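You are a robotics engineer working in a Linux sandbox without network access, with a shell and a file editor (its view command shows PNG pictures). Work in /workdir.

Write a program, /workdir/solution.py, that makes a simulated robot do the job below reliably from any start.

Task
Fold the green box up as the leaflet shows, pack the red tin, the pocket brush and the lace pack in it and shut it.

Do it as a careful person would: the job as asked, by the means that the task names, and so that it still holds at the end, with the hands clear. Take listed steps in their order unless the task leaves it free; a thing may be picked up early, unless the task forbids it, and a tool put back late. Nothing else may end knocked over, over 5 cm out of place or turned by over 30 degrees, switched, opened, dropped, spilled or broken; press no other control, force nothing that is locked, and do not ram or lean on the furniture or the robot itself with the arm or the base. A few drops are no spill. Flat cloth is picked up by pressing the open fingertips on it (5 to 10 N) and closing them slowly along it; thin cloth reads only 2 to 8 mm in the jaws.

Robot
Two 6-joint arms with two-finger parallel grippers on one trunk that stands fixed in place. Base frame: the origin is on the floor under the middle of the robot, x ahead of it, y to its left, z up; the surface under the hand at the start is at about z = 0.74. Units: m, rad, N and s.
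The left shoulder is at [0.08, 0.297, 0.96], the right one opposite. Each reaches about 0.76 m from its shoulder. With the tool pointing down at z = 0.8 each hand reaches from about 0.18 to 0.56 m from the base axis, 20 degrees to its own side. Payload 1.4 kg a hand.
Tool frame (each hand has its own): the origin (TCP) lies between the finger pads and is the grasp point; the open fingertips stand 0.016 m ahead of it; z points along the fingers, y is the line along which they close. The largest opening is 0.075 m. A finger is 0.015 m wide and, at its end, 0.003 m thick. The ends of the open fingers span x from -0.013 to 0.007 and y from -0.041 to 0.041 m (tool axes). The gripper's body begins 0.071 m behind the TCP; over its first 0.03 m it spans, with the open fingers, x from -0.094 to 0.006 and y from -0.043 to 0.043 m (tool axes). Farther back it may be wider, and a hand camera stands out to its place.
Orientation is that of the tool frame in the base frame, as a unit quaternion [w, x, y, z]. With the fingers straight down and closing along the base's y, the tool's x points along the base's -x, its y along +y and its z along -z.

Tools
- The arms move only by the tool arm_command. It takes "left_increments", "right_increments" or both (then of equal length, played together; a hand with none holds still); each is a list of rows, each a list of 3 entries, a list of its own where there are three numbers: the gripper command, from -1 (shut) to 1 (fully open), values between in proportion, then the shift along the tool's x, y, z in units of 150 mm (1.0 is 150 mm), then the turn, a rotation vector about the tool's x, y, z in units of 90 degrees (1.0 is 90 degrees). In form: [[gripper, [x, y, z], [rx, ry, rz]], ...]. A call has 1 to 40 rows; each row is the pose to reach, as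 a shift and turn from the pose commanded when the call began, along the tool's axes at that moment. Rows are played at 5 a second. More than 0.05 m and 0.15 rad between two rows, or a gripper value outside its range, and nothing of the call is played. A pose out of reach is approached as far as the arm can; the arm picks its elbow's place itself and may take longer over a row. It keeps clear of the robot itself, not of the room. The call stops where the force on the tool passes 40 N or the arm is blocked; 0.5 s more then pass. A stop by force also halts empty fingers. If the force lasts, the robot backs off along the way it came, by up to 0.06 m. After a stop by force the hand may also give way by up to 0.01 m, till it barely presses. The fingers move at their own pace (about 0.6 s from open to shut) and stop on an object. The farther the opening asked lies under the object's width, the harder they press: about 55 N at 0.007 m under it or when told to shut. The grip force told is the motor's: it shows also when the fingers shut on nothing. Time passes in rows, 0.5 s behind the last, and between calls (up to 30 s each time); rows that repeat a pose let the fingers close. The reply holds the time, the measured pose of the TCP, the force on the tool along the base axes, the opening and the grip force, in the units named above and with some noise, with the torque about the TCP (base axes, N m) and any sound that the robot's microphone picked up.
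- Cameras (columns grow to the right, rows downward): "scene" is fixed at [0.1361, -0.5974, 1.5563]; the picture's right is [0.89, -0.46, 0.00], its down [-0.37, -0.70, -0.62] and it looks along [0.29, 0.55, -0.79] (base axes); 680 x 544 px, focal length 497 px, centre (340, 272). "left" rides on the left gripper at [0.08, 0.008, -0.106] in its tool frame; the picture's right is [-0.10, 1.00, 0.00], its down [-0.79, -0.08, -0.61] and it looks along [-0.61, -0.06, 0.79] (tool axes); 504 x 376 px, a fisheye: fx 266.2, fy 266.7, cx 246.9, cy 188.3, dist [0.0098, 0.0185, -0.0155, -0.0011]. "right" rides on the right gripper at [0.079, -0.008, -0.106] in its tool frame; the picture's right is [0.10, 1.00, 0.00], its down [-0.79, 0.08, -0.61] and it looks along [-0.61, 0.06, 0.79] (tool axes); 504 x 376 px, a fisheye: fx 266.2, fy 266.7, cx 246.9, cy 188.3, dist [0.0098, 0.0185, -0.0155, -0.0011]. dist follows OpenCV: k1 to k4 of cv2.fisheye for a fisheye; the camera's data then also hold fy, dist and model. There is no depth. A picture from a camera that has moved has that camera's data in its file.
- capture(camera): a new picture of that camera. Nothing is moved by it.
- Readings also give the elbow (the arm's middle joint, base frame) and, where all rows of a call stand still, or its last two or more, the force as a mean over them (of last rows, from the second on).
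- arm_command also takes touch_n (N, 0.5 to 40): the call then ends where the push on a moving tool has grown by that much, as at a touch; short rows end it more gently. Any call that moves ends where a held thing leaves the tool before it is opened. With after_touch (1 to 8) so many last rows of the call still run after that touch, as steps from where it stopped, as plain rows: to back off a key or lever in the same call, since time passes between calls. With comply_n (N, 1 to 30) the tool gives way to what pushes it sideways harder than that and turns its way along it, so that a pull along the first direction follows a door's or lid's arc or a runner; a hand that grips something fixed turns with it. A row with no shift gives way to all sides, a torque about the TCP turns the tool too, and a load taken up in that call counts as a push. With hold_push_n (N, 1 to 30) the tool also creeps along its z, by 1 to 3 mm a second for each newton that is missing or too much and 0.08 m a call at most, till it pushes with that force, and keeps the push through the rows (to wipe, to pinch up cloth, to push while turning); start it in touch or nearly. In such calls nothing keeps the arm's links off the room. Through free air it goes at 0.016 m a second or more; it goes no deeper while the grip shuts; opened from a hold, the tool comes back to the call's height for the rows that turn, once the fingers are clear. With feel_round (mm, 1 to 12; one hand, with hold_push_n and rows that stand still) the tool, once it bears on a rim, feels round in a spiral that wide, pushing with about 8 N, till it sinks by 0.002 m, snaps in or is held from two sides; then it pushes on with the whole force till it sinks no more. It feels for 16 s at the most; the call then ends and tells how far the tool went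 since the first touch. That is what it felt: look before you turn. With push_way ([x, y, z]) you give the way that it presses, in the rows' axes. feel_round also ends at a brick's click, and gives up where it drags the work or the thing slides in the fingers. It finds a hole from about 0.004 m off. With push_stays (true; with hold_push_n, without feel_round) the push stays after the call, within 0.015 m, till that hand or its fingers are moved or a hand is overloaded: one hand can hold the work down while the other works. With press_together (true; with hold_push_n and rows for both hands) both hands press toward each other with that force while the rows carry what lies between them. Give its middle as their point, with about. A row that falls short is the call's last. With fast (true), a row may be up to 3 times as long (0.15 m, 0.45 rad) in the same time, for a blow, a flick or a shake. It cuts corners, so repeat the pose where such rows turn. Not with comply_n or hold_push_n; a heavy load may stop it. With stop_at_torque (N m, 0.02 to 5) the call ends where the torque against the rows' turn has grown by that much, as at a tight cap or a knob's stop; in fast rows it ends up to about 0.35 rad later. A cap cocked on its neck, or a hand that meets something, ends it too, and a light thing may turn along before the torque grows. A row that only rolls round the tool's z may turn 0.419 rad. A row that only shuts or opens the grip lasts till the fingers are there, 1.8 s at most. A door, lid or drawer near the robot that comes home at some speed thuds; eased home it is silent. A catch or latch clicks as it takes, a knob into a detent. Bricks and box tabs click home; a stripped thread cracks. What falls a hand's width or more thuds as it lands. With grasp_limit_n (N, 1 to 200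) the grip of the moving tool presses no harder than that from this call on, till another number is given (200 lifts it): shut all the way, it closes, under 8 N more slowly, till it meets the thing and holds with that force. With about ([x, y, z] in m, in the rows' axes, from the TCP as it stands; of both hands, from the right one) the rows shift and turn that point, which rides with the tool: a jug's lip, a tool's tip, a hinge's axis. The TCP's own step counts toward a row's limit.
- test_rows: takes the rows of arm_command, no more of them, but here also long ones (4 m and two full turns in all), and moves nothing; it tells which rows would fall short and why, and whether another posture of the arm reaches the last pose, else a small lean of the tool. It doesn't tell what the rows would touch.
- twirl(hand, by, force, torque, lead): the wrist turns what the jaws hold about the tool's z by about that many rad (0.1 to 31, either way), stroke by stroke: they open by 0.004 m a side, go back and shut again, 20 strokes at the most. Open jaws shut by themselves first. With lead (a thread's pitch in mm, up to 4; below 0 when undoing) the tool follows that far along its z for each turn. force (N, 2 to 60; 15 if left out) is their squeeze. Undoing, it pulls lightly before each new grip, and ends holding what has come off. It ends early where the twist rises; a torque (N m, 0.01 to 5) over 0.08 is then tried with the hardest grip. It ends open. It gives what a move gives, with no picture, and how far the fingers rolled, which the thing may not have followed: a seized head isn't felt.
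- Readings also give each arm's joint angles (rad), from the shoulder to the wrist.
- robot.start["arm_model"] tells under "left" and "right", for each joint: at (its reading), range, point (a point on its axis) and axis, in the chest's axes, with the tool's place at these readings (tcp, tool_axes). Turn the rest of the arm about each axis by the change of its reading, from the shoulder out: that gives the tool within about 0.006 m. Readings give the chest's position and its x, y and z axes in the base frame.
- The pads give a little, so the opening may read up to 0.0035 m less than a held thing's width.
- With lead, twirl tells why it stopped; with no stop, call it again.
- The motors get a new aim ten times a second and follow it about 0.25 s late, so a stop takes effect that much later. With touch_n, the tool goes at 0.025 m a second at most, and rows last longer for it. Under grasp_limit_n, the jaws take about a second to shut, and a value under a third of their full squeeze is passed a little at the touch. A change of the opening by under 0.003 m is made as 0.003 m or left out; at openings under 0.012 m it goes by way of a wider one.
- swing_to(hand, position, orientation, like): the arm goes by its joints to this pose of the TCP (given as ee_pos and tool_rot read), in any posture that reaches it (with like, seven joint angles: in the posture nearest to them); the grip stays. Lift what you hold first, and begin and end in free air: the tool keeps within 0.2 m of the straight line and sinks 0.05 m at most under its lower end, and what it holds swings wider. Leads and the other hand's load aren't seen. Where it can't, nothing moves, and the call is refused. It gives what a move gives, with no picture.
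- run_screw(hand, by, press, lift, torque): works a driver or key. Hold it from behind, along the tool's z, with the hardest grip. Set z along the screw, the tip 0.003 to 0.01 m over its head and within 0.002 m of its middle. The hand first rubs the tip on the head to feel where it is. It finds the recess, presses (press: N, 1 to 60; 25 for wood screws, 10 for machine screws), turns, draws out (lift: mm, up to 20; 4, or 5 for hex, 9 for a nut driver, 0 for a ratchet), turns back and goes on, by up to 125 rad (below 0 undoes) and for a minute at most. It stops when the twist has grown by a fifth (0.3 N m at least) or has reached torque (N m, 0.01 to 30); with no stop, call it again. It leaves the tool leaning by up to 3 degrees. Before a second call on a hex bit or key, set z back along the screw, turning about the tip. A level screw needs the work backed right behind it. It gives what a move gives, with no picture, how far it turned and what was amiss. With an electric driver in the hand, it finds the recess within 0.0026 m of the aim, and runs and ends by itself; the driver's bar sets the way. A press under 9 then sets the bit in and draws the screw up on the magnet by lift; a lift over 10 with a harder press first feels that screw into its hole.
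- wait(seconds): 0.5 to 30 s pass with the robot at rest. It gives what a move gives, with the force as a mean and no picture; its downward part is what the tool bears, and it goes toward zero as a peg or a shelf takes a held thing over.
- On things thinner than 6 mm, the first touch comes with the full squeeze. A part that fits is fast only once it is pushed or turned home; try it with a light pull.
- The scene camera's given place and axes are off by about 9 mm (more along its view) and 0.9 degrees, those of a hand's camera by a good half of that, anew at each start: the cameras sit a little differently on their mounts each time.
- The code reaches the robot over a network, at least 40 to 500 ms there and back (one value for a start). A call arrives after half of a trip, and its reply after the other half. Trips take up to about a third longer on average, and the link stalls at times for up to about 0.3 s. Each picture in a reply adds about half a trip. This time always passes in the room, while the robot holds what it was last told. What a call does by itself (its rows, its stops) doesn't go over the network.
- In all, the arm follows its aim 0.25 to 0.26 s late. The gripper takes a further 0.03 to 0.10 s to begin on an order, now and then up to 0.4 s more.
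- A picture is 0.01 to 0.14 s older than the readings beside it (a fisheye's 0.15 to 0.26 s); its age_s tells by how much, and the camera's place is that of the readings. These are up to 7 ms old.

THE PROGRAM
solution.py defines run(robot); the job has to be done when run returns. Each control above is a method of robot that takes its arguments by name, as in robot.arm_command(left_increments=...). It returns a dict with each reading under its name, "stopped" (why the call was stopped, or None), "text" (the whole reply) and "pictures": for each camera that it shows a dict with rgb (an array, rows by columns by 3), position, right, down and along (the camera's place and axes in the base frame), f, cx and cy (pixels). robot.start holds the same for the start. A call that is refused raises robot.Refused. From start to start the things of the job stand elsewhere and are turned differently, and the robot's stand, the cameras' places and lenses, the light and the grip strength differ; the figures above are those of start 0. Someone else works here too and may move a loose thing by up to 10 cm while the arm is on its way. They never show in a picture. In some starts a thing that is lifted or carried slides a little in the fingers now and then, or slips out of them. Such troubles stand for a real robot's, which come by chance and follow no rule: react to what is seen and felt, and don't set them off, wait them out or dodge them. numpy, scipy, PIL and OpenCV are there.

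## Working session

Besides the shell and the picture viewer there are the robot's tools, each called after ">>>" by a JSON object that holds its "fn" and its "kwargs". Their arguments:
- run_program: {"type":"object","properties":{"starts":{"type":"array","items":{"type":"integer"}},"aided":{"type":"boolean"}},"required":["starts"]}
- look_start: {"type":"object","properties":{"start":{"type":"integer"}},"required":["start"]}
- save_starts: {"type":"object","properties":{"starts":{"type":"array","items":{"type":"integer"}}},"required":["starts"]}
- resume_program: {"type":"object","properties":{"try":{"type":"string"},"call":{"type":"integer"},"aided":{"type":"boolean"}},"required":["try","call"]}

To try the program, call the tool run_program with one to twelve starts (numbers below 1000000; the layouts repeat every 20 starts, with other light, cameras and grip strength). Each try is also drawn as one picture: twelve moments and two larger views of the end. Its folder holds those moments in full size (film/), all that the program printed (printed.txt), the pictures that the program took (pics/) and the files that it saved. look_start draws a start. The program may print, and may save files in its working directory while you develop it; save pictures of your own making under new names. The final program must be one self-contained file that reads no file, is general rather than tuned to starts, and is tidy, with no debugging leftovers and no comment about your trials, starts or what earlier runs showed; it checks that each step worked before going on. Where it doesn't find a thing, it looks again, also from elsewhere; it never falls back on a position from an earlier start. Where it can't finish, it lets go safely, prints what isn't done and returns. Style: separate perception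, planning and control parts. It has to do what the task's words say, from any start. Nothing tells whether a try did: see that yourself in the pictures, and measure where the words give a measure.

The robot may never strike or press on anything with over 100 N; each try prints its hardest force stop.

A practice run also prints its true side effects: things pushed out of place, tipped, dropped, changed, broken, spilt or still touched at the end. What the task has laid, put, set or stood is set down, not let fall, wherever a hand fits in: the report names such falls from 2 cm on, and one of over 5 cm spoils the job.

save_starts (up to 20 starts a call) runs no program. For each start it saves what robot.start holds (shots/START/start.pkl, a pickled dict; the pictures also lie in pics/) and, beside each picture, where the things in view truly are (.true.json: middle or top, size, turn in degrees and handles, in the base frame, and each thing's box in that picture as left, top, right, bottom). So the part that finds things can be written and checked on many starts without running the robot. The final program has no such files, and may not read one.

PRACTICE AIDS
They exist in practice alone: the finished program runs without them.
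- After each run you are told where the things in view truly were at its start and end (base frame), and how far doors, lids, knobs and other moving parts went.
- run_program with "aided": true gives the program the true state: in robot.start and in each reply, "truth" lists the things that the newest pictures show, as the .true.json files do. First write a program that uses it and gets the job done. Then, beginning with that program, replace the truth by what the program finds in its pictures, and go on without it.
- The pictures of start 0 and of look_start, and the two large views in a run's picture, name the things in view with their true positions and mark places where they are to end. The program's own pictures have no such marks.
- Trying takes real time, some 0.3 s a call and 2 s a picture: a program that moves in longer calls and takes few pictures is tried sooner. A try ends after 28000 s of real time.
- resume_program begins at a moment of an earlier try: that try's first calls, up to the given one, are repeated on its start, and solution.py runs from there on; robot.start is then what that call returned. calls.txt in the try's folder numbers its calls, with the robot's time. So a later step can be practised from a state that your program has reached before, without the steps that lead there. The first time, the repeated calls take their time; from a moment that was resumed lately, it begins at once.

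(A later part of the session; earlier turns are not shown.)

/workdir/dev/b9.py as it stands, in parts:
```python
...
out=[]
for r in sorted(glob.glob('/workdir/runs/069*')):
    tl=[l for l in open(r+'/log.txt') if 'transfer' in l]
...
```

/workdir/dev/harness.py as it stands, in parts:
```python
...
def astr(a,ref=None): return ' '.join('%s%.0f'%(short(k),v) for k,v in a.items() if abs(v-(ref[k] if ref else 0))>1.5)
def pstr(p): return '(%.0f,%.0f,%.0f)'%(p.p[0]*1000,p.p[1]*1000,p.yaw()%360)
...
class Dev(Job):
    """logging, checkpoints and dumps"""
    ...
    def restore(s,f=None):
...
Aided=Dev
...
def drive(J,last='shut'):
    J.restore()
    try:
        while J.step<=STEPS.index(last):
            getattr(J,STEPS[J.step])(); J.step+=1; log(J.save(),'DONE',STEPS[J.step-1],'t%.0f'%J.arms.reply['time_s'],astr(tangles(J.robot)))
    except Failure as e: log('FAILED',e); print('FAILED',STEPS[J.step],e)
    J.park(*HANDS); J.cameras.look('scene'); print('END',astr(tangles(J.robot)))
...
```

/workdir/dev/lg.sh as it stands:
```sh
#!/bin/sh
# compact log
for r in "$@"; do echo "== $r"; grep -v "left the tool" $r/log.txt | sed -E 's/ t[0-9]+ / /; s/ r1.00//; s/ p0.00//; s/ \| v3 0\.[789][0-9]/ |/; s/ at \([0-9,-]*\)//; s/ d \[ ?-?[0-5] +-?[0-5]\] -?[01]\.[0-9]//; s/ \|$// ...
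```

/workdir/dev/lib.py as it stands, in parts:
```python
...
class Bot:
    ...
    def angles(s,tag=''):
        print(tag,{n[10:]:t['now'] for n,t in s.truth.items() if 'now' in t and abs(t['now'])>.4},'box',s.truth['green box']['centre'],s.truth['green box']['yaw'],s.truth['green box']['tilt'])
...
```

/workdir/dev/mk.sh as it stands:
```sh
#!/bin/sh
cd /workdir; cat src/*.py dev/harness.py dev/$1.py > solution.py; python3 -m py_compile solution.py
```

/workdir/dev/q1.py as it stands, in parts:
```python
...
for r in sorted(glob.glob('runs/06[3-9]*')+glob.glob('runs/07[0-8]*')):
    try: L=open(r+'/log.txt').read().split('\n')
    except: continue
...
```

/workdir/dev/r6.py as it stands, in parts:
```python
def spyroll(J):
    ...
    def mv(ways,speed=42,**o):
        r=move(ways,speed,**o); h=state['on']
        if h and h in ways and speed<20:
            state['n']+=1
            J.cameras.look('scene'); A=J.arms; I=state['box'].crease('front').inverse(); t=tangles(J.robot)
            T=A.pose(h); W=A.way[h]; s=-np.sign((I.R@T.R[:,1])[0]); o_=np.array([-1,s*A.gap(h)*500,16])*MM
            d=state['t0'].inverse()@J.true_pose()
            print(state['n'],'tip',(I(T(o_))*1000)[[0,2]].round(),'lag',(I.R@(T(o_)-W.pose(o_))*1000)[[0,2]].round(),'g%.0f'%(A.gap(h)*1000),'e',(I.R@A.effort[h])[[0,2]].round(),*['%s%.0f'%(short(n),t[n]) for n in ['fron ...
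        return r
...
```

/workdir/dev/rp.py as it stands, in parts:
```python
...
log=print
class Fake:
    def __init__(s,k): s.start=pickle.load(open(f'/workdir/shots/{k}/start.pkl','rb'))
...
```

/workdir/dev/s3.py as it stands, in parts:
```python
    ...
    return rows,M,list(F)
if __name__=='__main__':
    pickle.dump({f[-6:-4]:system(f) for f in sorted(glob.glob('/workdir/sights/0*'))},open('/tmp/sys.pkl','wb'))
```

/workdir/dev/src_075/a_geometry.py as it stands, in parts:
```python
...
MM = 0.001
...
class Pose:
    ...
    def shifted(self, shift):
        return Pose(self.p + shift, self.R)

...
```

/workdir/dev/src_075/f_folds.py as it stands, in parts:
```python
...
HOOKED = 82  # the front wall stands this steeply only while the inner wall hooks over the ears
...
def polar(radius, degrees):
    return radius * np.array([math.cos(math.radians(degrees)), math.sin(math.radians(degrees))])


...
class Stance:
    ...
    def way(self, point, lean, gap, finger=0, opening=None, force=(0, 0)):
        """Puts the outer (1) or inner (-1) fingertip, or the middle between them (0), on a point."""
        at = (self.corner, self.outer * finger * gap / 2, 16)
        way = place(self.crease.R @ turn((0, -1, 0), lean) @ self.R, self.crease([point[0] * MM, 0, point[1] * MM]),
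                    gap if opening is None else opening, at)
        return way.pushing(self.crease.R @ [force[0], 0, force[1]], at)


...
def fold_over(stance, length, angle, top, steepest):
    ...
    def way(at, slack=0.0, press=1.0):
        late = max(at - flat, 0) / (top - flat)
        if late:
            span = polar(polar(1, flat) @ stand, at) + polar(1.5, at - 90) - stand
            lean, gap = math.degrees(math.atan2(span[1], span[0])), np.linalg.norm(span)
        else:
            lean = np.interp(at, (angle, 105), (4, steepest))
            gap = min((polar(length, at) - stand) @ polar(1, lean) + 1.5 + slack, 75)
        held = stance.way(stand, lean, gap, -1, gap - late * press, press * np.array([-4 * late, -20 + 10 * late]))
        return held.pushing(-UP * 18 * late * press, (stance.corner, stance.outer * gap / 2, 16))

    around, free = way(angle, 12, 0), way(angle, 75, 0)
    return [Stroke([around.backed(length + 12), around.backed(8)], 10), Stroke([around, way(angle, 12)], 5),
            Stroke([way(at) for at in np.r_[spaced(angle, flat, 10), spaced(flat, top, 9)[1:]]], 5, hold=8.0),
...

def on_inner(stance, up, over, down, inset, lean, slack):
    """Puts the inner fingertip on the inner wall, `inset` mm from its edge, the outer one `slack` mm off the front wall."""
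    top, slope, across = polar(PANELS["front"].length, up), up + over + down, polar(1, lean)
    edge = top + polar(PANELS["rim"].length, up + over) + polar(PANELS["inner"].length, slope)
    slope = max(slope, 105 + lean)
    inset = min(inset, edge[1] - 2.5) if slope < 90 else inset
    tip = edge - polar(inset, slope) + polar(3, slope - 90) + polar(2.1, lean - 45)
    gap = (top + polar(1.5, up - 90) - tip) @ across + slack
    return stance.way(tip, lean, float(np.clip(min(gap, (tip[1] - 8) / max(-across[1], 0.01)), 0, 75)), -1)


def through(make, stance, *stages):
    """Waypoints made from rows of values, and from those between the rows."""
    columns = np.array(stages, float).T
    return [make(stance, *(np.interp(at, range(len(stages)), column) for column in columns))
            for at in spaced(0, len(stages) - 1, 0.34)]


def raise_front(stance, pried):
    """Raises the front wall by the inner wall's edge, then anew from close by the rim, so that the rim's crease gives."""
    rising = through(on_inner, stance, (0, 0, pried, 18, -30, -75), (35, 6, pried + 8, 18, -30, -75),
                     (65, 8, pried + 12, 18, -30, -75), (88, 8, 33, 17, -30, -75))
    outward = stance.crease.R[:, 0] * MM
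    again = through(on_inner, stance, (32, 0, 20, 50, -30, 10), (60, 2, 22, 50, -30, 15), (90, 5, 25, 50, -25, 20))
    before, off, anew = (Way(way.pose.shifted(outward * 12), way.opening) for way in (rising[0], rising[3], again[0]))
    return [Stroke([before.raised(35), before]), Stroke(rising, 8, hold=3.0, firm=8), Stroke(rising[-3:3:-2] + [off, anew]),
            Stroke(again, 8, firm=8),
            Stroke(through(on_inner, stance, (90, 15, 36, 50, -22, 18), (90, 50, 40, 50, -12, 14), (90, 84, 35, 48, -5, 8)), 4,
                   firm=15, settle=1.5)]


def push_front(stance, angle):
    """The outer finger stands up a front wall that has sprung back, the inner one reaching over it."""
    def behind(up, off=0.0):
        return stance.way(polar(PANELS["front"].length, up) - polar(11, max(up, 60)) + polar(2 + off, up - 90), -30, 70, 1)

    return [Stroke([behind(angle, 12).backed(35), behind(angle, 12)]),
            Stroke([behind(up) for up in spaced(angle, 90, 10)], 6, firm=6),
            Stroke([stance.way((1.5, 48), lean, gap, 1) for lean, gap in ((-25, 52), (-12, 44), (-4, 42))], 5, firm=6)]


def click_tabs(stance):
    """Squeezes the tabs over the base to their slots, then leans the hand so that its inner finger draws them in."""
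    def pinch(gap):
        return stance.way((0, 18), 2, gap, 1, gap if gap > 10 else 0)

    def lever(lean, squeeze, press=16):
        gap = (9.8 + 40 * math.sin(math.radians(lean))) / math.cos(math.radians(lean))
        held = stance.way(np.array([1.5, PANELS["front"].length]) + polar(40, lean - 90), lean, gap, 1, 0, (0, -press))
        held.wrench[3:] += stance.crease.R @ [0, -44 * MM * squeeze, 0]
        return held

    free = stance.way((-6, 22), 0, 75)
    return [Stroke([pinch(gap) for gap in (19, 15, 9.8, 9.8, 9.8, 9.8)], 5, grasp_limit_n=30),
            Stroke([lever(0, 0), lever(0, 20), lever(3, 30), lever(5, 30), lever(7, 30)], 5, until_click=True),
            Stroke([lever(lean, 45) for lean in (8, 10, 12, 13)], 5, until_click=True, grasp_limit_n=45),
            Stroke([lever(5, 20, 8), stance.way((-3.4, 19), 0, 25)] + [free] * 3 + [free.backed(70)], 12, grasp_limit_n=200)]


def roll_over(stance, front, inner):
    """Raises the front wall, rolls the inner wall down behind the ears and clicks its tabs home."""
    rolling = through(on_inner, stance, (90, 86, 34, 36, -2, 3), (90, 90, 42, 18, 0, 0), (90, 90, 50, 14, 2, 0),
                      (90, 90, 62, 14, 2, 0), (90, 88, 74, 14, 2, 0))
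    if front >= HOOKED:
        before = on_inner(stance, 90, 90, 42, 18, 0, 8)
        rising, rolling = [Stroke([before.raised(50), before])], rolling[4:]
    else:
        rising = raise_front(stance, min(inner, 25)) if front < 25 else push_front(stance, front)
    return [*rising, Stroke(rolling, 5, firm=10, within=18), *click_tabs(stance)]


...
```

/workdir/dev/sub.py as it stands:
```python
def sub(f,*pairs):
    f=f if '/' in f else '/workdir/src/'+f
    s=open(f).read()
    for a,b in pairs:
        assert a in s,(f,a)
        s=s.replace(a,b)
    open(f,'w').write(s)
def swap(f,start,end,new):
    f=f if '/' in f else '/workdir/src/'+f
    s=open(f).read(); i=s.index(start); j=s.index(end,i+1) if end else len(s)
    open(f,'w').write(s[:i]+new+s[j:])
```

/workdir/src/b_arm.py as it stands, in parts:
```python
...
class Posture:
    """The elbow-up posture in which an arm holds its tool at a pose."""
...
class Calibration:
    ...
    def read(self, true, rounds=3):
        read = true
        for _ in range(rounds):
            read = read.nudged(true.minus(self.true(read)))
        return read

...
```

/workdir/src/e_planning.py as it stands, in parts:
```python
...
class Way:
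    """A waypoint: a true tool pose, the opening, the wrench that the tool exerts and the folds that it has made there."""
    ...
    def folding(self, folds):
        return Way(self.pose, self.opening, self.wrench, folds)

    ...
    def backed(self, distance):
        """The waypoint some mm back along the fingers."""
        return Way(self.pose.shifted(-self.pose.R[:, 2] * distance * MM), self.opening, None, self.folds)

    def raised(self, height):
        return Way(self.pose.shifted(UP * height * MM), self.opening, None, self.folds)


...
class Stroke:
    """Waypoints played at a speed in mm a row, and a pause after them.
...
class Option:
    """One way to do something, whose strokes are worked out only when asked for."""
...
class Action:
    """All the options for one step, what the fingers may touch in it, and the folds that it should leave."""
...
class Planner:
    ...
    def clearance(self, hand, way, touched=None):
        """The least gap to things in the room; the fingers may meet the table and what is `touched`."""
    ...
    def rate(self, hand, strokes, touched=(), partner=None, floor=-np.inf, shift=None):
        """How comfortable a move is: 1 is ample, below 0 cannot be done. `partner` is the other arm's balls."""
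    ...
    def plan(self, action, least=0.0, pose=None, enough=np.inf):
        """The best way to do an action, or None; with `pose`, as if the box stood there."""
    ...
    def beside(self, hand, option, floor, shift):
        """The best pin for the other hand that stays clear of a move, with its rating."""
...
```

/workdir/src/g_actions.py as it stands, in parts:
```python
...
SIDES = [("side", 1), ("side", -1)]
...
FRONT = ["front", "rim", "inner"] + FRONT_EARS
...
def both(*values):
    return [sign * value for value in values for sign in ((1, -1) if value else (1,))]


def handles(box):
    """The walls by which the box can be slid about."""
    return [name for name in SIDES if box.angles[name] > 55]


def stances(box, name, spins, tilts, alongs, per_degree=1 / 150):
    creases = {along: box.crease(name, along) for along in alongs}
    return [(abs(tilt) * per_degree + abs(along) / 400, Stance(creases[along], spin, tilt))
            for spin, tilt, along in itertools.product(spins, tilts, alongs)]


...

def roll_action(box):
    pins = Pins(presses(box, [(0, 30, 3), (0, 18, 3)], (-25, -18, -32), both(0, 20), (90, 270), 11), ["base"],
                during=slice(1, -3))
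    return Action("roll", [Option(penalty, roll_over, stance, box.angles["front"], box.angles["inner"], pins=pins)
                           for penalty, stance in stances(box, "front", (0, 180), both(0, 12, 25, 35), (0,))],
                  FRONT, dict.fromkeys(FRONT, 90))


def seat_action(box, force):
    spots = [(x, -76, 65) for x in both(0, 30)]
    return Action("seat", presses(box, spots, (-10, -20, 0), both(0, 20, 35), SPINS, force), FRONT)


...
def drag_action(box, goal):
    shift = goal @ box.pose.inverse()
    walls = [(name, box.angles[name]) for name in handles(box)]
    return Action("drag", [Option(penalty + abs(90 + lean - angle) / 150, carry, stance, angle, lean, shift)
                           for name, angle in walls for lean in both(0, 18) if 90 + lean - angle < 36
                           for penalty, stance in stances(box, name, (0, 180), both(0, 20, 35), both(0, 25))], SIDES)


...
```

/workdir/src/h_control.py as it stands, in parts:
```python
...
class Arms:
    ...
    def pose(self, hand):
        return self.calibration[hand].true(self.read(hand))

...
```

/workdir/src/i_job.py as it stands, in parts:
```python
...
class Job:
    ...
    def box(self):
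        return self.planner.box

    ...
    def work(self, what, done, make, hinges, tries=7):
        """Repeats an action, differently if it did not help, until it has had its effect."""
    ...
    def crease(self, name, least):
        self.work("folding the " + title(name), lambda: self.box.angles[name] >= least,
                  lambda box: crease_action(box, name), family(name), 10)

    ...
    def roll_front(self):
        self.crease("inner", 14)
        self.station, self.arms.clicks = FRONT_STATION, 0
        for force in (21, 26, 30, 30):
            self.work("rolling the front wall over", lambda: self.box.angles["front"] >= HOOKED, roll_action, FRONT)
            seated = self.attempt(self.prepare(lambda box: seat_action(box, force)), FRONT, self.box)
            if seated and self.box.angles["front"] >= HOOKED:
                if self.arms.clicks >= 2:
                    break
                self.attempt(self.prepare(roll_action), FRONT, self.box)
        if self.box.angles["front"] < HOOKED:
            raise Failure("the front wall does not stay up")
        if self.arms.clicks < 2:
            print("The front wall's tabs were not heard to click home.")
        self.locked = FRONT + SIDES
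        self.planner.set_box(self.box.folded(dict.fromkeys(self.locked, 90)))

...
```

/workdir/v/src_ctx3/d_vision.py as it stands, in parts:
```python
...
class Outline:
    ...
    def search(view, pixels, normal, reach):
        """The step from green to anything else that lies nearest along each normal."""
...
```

```bash
cd /workdir && python3 - <<'E'
import sys; sys.path.insert(0,'dev')
from sub import sub,swap
swap('f_folds.py','def raise_front(','def push_front(','''def raise_front(stance, front, curl):
    """Raises the front wall by the inner wall's edge, then anew from close by the rim, so that the rim's crease gives.

    `curl` is how far the rim and the inner wall together are folded already.
    """
    pried, rim = min(curl, 25), max(curl - 25, 0) / 2
    rising = through(on_inner, stance, (0, 0, pried, 18, -30, -75), (35, 6, pried + 8, 18, -30, -75),
                     (65, 8, pried + 12, 18, -30, -75), (88, 8, 33, 17, -30, -75))

    def near_rim(stance, up, over, down, *rest):
        return on_inner(stance, up, max(over, rim), max(down, curl - rim), *rest)

    outward = stance.crease.R[:, 0] * MM
    again = through(near_rim, stance, (32, 0, 20, 50, -30, 10), (60, 2, 22, 50, -30, 15), (90, 5, 25, 50, -25, 20))
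    before, off, anew = (Way(way.pose.shifted(outward * 12), way.opening) for way in (rising[0], rising[3], again[0]))
    first = [Stroke([before.raised(35), before]), Stroke(rising, 8, hold=3.0, firm=8), Stroke(rising[-3:3:-2] + [off, anew])]
    return [*(first if front < 25 else [Stroke([anew.backed(30).raised(20), anew])]), Stroke(again, 8, firm=8),
            Stroke(through(near_rim, stance, (90, 15, 36, 50, -22, 18), (90, 50, 40, 50, -12, 14), (90, 84, 35, 48, -5, 8)), 4,
                   firm=15, settle=1.5)]


''')
sub('f_folds.py',('def roll_over(stance, front, inner):','def roll_over(stance, front, curl):'),
 ('raise_front(stance, min(inner, 25)) if front < 25 else push_front(stance, front)','raise_front(stance, front, curl) if curl < 80 else push_front(stance, front)'),
 ('def on_inner(','''def square(stance, angle):
    """Clamps a wall that leans outward and stands it upright."""
    around = stance.way(polar(46, (angle + 90) / 2) - [0, 12], 0, 40)
    held, free = (stance.way(polar(34, 93), 3, gap) for gap in (0, 28))
    return [Stroke([around.backed(40), around], 10), Stroke([held] * 3, 4, hold=4.0), Stroke([free, free, free.backed(40)], 12)]


def on_inner('''))
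sub('g_actions.py',('''    return Action("roll", [Option(penalty, roll_over, stance, box.angles["front"], box.angles["inner"], pins=pins)''',
 '''    curl = box.angles["rim"] + box.angles["inner"]
    return Action("roll", [Option(penalty, roll_over, stance, box.angles["front"], curl, pins=pins)'''),
 ('def roll_action(box):','''def square_action(box, name):
    return Action("square", [Option(penalty, square, stance, box.angles[name])
                             for penalty, stance in stances(box, name, (0, 180), both(0, 20, 35), both(0, 25))],
                  [name], {name: 90})


def roll_action(box):'''),
 ('''    walls = [(name, box.angles[name]) for name in handles(box)]
''','''    walls = [(name, box.angles[name]) for name in handles(box)]
    outward = 24 if box.angles["front"] >= HOOKED else 12
'''),
 ('if 90 + lean - angle < 36','if -outward < 90 + lean - angle < 36'))
sub('i_job.py',('''            self.work("rolling the front wall over", lambda: self.box.angles["front"] >= HOOKED, roll_action, FRONT)
''','''            self.work("rolling the front wall over", lambda: self.box.angles["front"] >= HOOKED, front_action, FRONT + SIDES)
'''))
sub('g_actions.py',('def seat_action(','''def front_action(box):
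    """The next stage in making the front wall. The ear of a side that leans outward stands too high for the rim."""
    lowest = min(SIDES, key=box.angles.get)
    return square_action(box, lowest) if box.angles[lowest] < 85 else roll_action(box)


def seat_action('''))
E
cat > dev/r7.py <<'E'
def run(robot):
    J=Aided(robot); spyroll(J); drive(J,'roll_front')
E
sed -i '/^def run/,$d' dev/r6.py; cat dev/r6.py >> dev/harness.py; sh dev/mk.sh r7
```

```text
(no output)
```

>>> {"fn": "resume_program", "kwargs": {"try": "078_start142", "call": 523, "aided": true}}

```text
start 142: the program ran to its end; ended at 1174 s after 25 calls; force stops 0; side effects: none; picture: runs/080_start142/film.png
truly, at the start (base frame, m): green box middle [0.414, -0.163, 0.741], turned 143.0 degrees; red tin middle [0.558, 0.245, 0.757], turned 114.0 degrees; green box inside top [0.413, -0.164, 0.743], turned 143.0 degrees; pocket brush middle [0.48, 0.21, 0.758], turned 114.0 degrees; lace pack middle [0.407, 0.178, 0.756], turned 114.0 degrees; green box right side middle [0.318, -0.09, 0.741], turned to -0.0 degrees (shut 90.0, open 0.0); green box right back ear middle [0.253, -0.175, 0.741], turned to 0.0 degrees (shut 90.0, open 0.0); green box right front ear middle [0.384, -0.004, 0.741], turned to -0.0 degrees (shut 90.0, open 0.0); green box back wall middle [0.347, -0.251, 0.741], turned to -0.0 degrees (shut 90.0, open 0.0); green box front wall middle [0.481, -0.075, 0.741], turned to -0.0 degrees (shut 90.0, open 0.0); green box right lid wing middle [0.194, -0.271, 0.741], turned to 0.0 degrees (shut 90.0, open 0.0); green box wall top middle [0.501, -0.049, 0.741], turned to -0.0 degrees (shut 90.0, open 0.0); green box inner wall middle [0.52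, -0.024, 0.741], turned to -0.0 degrees (shut 90.0, open 0.0); green box lid middle [0.283, -0.335, 0.741], turned to 0.0 degrees (shut 90.0, open 0.0); green box left side middle [0.51, -0.236, 0.741], turned to 0.0 degrees (shut 90.0, open 0.0); green box left back ear middle [0.444, -0.322, 0.741], turned to 0.0 degrees (shut 90.0, open 0.0)
truly, at the end (base frame, m): green box middle [0.362, -0.139, 0.742], turned 163.0 degrees; red tin middle [0.558, 0.245, 0.757], turned 114.0 degrees; green box inside top [0.362, -0.141, 0.743], turned 163.0 degrees; pocket brush middle [0.48, 0.21, 0.758], turned 114.0 degrees; lace pack middle [0.407, 0.178, 0.756], turned 114.0 degrees; green box lid flap middle [0.271, -0.443, 0.742], turned to 0.0 degrees (shut 90.0, open 0.0); green box right lid wing middle [0.194, -0.318, 0.742], turned to 0.2 degrees (shut 90.0, open 0.0); goods board middle [0.489, 0.214, 0.744], turned 114.0 degrees; green box lid middle [0.3, -0.346, 0.742], turned to -0.0 degrees (shut 90.0, open 0.0)
truly, parts that move: green box right side turns from 90 (shut) to 0 (open) degrees: -0 at the start, -0 to 92 on the way, 91.9 at the end; green box right back ear turns from 90 (shut) to 0 (open) degrees: 0 at the start, 0 to 87.9 on the way, 87.8 at the end; green box right front ear turns from 90 (shut) to 0 (open) degrees: -0 at the start, -0 to 95.6 on the way, 88.7 at the end; green box back wall turns from 90 (shut) to 0 (open) degrees: -0 at the start, -0.2 to -0 on the way, 0 at the end; green box front wall turns from 90 (shut) to 0 (open) degrees: -0 at the start, -0 to 91.3 on the way, 51.9 at the end; green box right lid wing turns from 90 (shut) to 0 (open) degrees: 0 at the start, 0 to 0.2 on the way, 0.2 at the end; green box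 wall top turns from 90 (shut) to 0 (open) degrees: -0 at the start, -0.6 to 41.5 on the way, 20.4 at the end; green box inner wall turns from 90 (shut) to 0 (open) degrees: -0 at the start, -0 to 67.5 on the way, 38.6 at the end
FAILED roll_front neither hand can reach to roll
END fr52 ri20 in39 s+92 fe+89 be+88 s-88 fe-89 be-89
```

```bash
cd /workdir && sh dev/lg.sh runs/080*; cat > dev/q2.py <<'E'
exec(open('/workdir/dev/rp.py').read())
J=Dev(Fake(2)); f=max(glob.glob('/workdir/ck/*'),key=os.path.getmtime) if len(sys.argv)<2 else sys.argv[1]; J.restore(f); P=J.planner
print(pstr(J.box.pose),astr(J.box.angles))
a=roll_action(J.box)
for k,o in enumerate(a.options):
    r=P.rate('left',o.strokes,a.touched)
    if r>-1: print(k,'%.2f'%r,'pin %.2f'%P.beside('left',o,0,None)[0])
o=a.options[2]
for i,s in enumerate(o.strokes):
    print(i,[(round(1e3*P.clearance('left',w,a.touched)),round(Posture('left',w.pose).margin,2)) for w in s.ways[::2]])
E
python3 dev/q2.py
```

```text
== runs/080_start142
546 o50 square r p0.06#1 ~3: ri10 in48 s+93 TRUE ri20 in39 | v5 0.81;FAILED neither hand can reach to roll;Traceback (most recent call last):
  File "/workdir/dev/q2.py", line 2, in <module>
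    J=Dev(Fake(2)); f=max(glob.glob('/workdir/ck/*'),key=os.path.getmtime) if len(sys.argv)<2 else sys.argv[1]; J.restore(f); P=J.planner
  File "<string>", line 2447, in __init__
  File "<string>", line 2388, in __init__
AttributeError: 'Fake' object has no attribute 'Refused'
```

```bash
cd /workdir && sed -i 's/^class Fake:/class Fake:\n    Refused=KeyError/' dev/rp.py && python3 dev/q2.py
```

```text
(355,-142,162) fr53 ri10 in48 s+93 fe+88 be+88 s-89 fe-88 be-91
2 -0.04 pin 0.93
4 -0.37 pin 0.57
6 -0.91 pin 0.79
0 [(98, 0.99)]
1 [(60, 1.09), (58, 1.1), (52, 1.05), (44, 0.93)]
2 [(44, 0.88), (41, 0.74), (38, 0.61), (35, 0.51)]
3 [(29, 0.41), (20, 0.37), (13, 0.34), (10, 0.32), (5, 0.34), (2, 0.35), (0, 0.37)]
4 [(-1, 0.37), (0, 0.39), (0, 0.39)]
5 [(1, 0.45), (0, 0.38), (1, 0.29)]
6 [(2, 0.27), (4, 0.18)]
7 [(1, 0.34), (4, 0.43), (4, 0.43)]
```

```bash
cd /workdir && python3 - <<'E'
import sys; sys.path.insert(0,'dev')
from sub import sub,swap
sub('f_folds.py',('''    return stance.way(tip, lean, float(np.clip(min(gap, (tip[1] - 8) / max(-across[1], 0.01)), 0, 75)), -1)
''','''    gap = float(np.clip(min(gap, (tip[1] - 8) / max(-across[1], 0.01)), 0, 75))
    return stance.way(tip, lean, gap, -1).folding({"front": up, "rim": over, "inner": down})
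'''),
('''    def pinch(gap):
        return stance.way((0, 18), 2, gap, 1, gap if gap > 10 else 0)
''','''    rolled = {"front": 90, "rim": 90, "inner": 90}

    def pinch(gap):
        return stance.way((0, 18), 2, gap, 1, gap if gap > 10 else 0).folding(rolled)
'''),('''        return held

    free = stance.way((-6, 22), 0, 75)
''','''        return held.folding(rolled)

    eased, free = stance.way((-3.4, 19), 0, 25).folding(rolled), stance.way((-6, 22), 0, 75).folding(rolled)
'''),('[lever(5, 20, 8), stance.way((-3.4, 19), 0, 25)] + [free] * 3 + [free.backed(70)]','[lever(5, 20, 8), eased] + [free] * 3 + [free.backed(70)]'))
E
python3 dev/q2.py
cat > dev/q3.py <<'E'
exec(open('/workdir/dev/rp.py').read())
def state(r,pattern,k=0):
    """job in the state just before the k-th log line that matches"""
    L=open(r+'/log.txt').read().split('\n'); i=[i for i,l in enumerate(L) if re.search(pattern,l)][k]
    l=[l for l in L[:i] if re.match(r'\d+ t\d+ o',l)][-1]; n=int(l.split()[0]); t=float(open(r+'/calls.txt').read().split('\n')[n-1].split()[1])
    J=Dev(Fake(2))
    for f in sorted(glob.glob('/workdir/ck/%.1f_*'%t),key=lambda f:abs(os.path.getmtime(f)-os.path.getmtime(r+'/log.txt'))):
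        J.restore(f)
        if J.robot.n==n: return J,L[i]
if __name__=='__main__':
  for r in sorted(glob.glob('runs/078*')+glob.glob('runs/069*')):
    J,l=state(r,' roll '); p=J.planner.plan(roll_action(J.box),.05); print(r[5:],l.split(' roll ')[1][:18],p and '%.2f #%d'%(p.rating,p.action.options.index(p.option)))
E
python3 dev/q3.py
```

```text
(355,-142,162) fr53 ri10 in48 s+93 fe+88 be+88 s-89 fe-88 be-91
2 0.61 pin 0.93
4 1.00 pin 0.57
6 1.00 pin 0.79
0 [(98, 0.99)]
1 [(42, 1.09), (56, 1.1), (69, 1.05), (69, 0.93)]
2 [(66, 0.88), (63, 0.74), (64, 0.61), (62, 0.51)]
3 [(59, 0.41), (54, 0.37), (50, 0.34), (48, 0.32), (46, 0.34), (46, 0.35), (45, 0.37)]
4 [(44, 0.37), (45, 0.39), (45, 0.39)]
5 [(45, 0.45), (44, 0.38), (43, 0.29)]
6 [(43, 0.27), (41, 0.18)]
7 [(44, 0.34), (46, 0.43), (46, 0.43)]
069_start22 l r0.80 p0.08#2 pi 0.80 #2
069_start23 l r0.76 p0.00#0 pi 0.76 #0
069_start24 l r0.72 p0.08#2 pi 0.72 #2
069_start25 l r0.94 p0.08#2 pi 0.94 #2
069_start27 l r0.90 p0.08#2 pi 0.90 #2
069_start28 l r0.87 p0.00#0 pi 0.87 #0
069_start29 l r1.00 p0.17#4 pi 1.00 #4
069_start32 l r0.92 p0.08#2 pi 0.92 #2
069_start35 l r0.65 p0.00#0 pi 0.65 #0
069_start36 l r0.81 p0.08#2 pi 0.81 #2
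069_start39 l r0.59 p0.17#4 pi 0.64 #6
069_start51 l r0.27 p0.08#9 pi 0.26 #9
078_start142 l r0.87 p0.08#2 pi 0.87 #2
078_start143 l r0.70 p0.00#0 pi 0.70 #0
078_start144 l r0.90 p0.17#4 pi 0.90 #4
078_start150 l r0.92 p0.17#4 pi 0.92 #4
078_start57 l r0.97 p0.00#0 pi 0.97 #0
078_start58 l r0.34 p0.17#4 pi 0.34 #4
```

```bash
cd /workdir && sh dev/mk.sh r7; sed -i "s/            print(state\['n'\],/            log(state['n'],/" dev/harness.py; sh dev/mk.sh r7
```

```text
(no output)
```

>>> {"fn": "resume_program", "kwargs": {"try": "080_start142", "call": 546, "aided": true}}

```text
start 142: the program ran to its end; ended at 2106 s after 719 calls; force stops 0; side effects: none; picture: runs/081_start142/film.png
truly, at the start (base frame, m): green box middle [0.414, -0.163, 0.741], turned 143.0 degrees; red tin middle [0.558, 0.245, 0.757], turned 114.0 degrees; green box inside top [0.413, -0.164, 0.743], turned 143.0 degrees; pocket brush middle [0.48, 0.21, 0.758], turned 114.0 degrees; lace pack middle [0.407, 0.178, 0.756], turned 114.0 degrees; green box right side middle [0.318, -0.09, 0.741], turned to -0.0 degrees (shut 90.0, open 0.0); green box right back ear middle [0.253, -0.175, 0.741], turned to 0.0 degrees (shut 90.0, open 0.0); green box right front ear middle [0.384, -0.004, 0.741], turned to -0.0 degrees (shut 90.0, open 0.0); green box back wall middle [0.347, -0.251, 0.741], turned to -0.0 degrees (shut 90.0, open 0.0); green box front wall middle [0.481, -0.075, 0.741], turned to -0.0 degrees (shut 90.0, open 0.0); green box right lid wing middle [0.194, -0.271, 0.741], turned to 0.0 degrees (shut 90.0, open 0.0); green box wall top middle [0.501, -0.049, 0.741], turned to -0.0 degrees (shut 90.0, open 0.0); green box inner wall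 middle [0.52, -0.024, 0.741], turned to -0.0 degrees (shut 90.0, open 0.0); green box lid middle [0.283, -0.335, 0.741], turned to 0.0 degrees (shut 90.0, open 0.0); green box left side middle [0.51, -0.236, 0.741], turned to 0.0 degrees (shut 90.0, open 0.0); green box left back ear middle [0.444, -0.322, 0.741], turned to 0.0 degrees (shut 90.0, open 0.0)
truly, at the end (base frame, m): green box middle [0.399, -0.077, 0.742], turned 154.0 degrees; red tin middle [0.558, 0.245, 0.757], turned 114.0 degrees; green box inside top [0.399, -0.079, 0.743], turned 154.0 degrees; pocket brush middle [0.48, 0.21, 0.758], turned 114.0 degrees; lace pack middle [0.407, 0.178, 0.756], turned 114.0 degrees; green box lid flap middle [0.261, -0.363, 0.742], turned to 0.1 degrees (shut 90.0, open 0.0); goods board middle [0.489, 0.214, 0.744], turned 114.0 degrees
truly, parts that move: green box right side turns from 90 (shut) to 0 (open) degrees: -0 at the start, -0 to 92 on the way, 90 at the end; green box right back ear turns from 90 (shut) to 0 (open) degrees: 0 at the start, 0 to 87.8 on the way, 87 at the end; green box right front ear turns from 90 (shut) to 0 (open) degrees: -0 at the start, -0 to 90.3 on the way, 88.7 at the end; green box back wall turns from 90 (shut) to 0 (open) degrees: -0 at the start, -0.4 to 3.7 on the way, -0 at the end; green box front wall turns from 90 (shut) to 0 (open) degrees: -0 at the start, -0 to 90.5 on the way, 52.6 at the end; green box right lid wing turns from 90 (shut) to 0 (open) degrees: 0 at the start, 0 to 0.2 on the way, 0.1 at the end; green box wall top turns from 90 (shut) to 0 (open) degrees: -0 at the start, -0 to 69.7 on the way, 38.3 at the end; green box inner wall turns from 90 (shut) to 0 (open) degrees: -0 at the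 start, -0 to 122.1 on the way, 71.6 at the end
FAILED roll_front rolling the front wall over: it stands at 53 degrees
END fr53 ri38 in72 s+90 fe+89 be+87 s-89 fe-88 be-88
```

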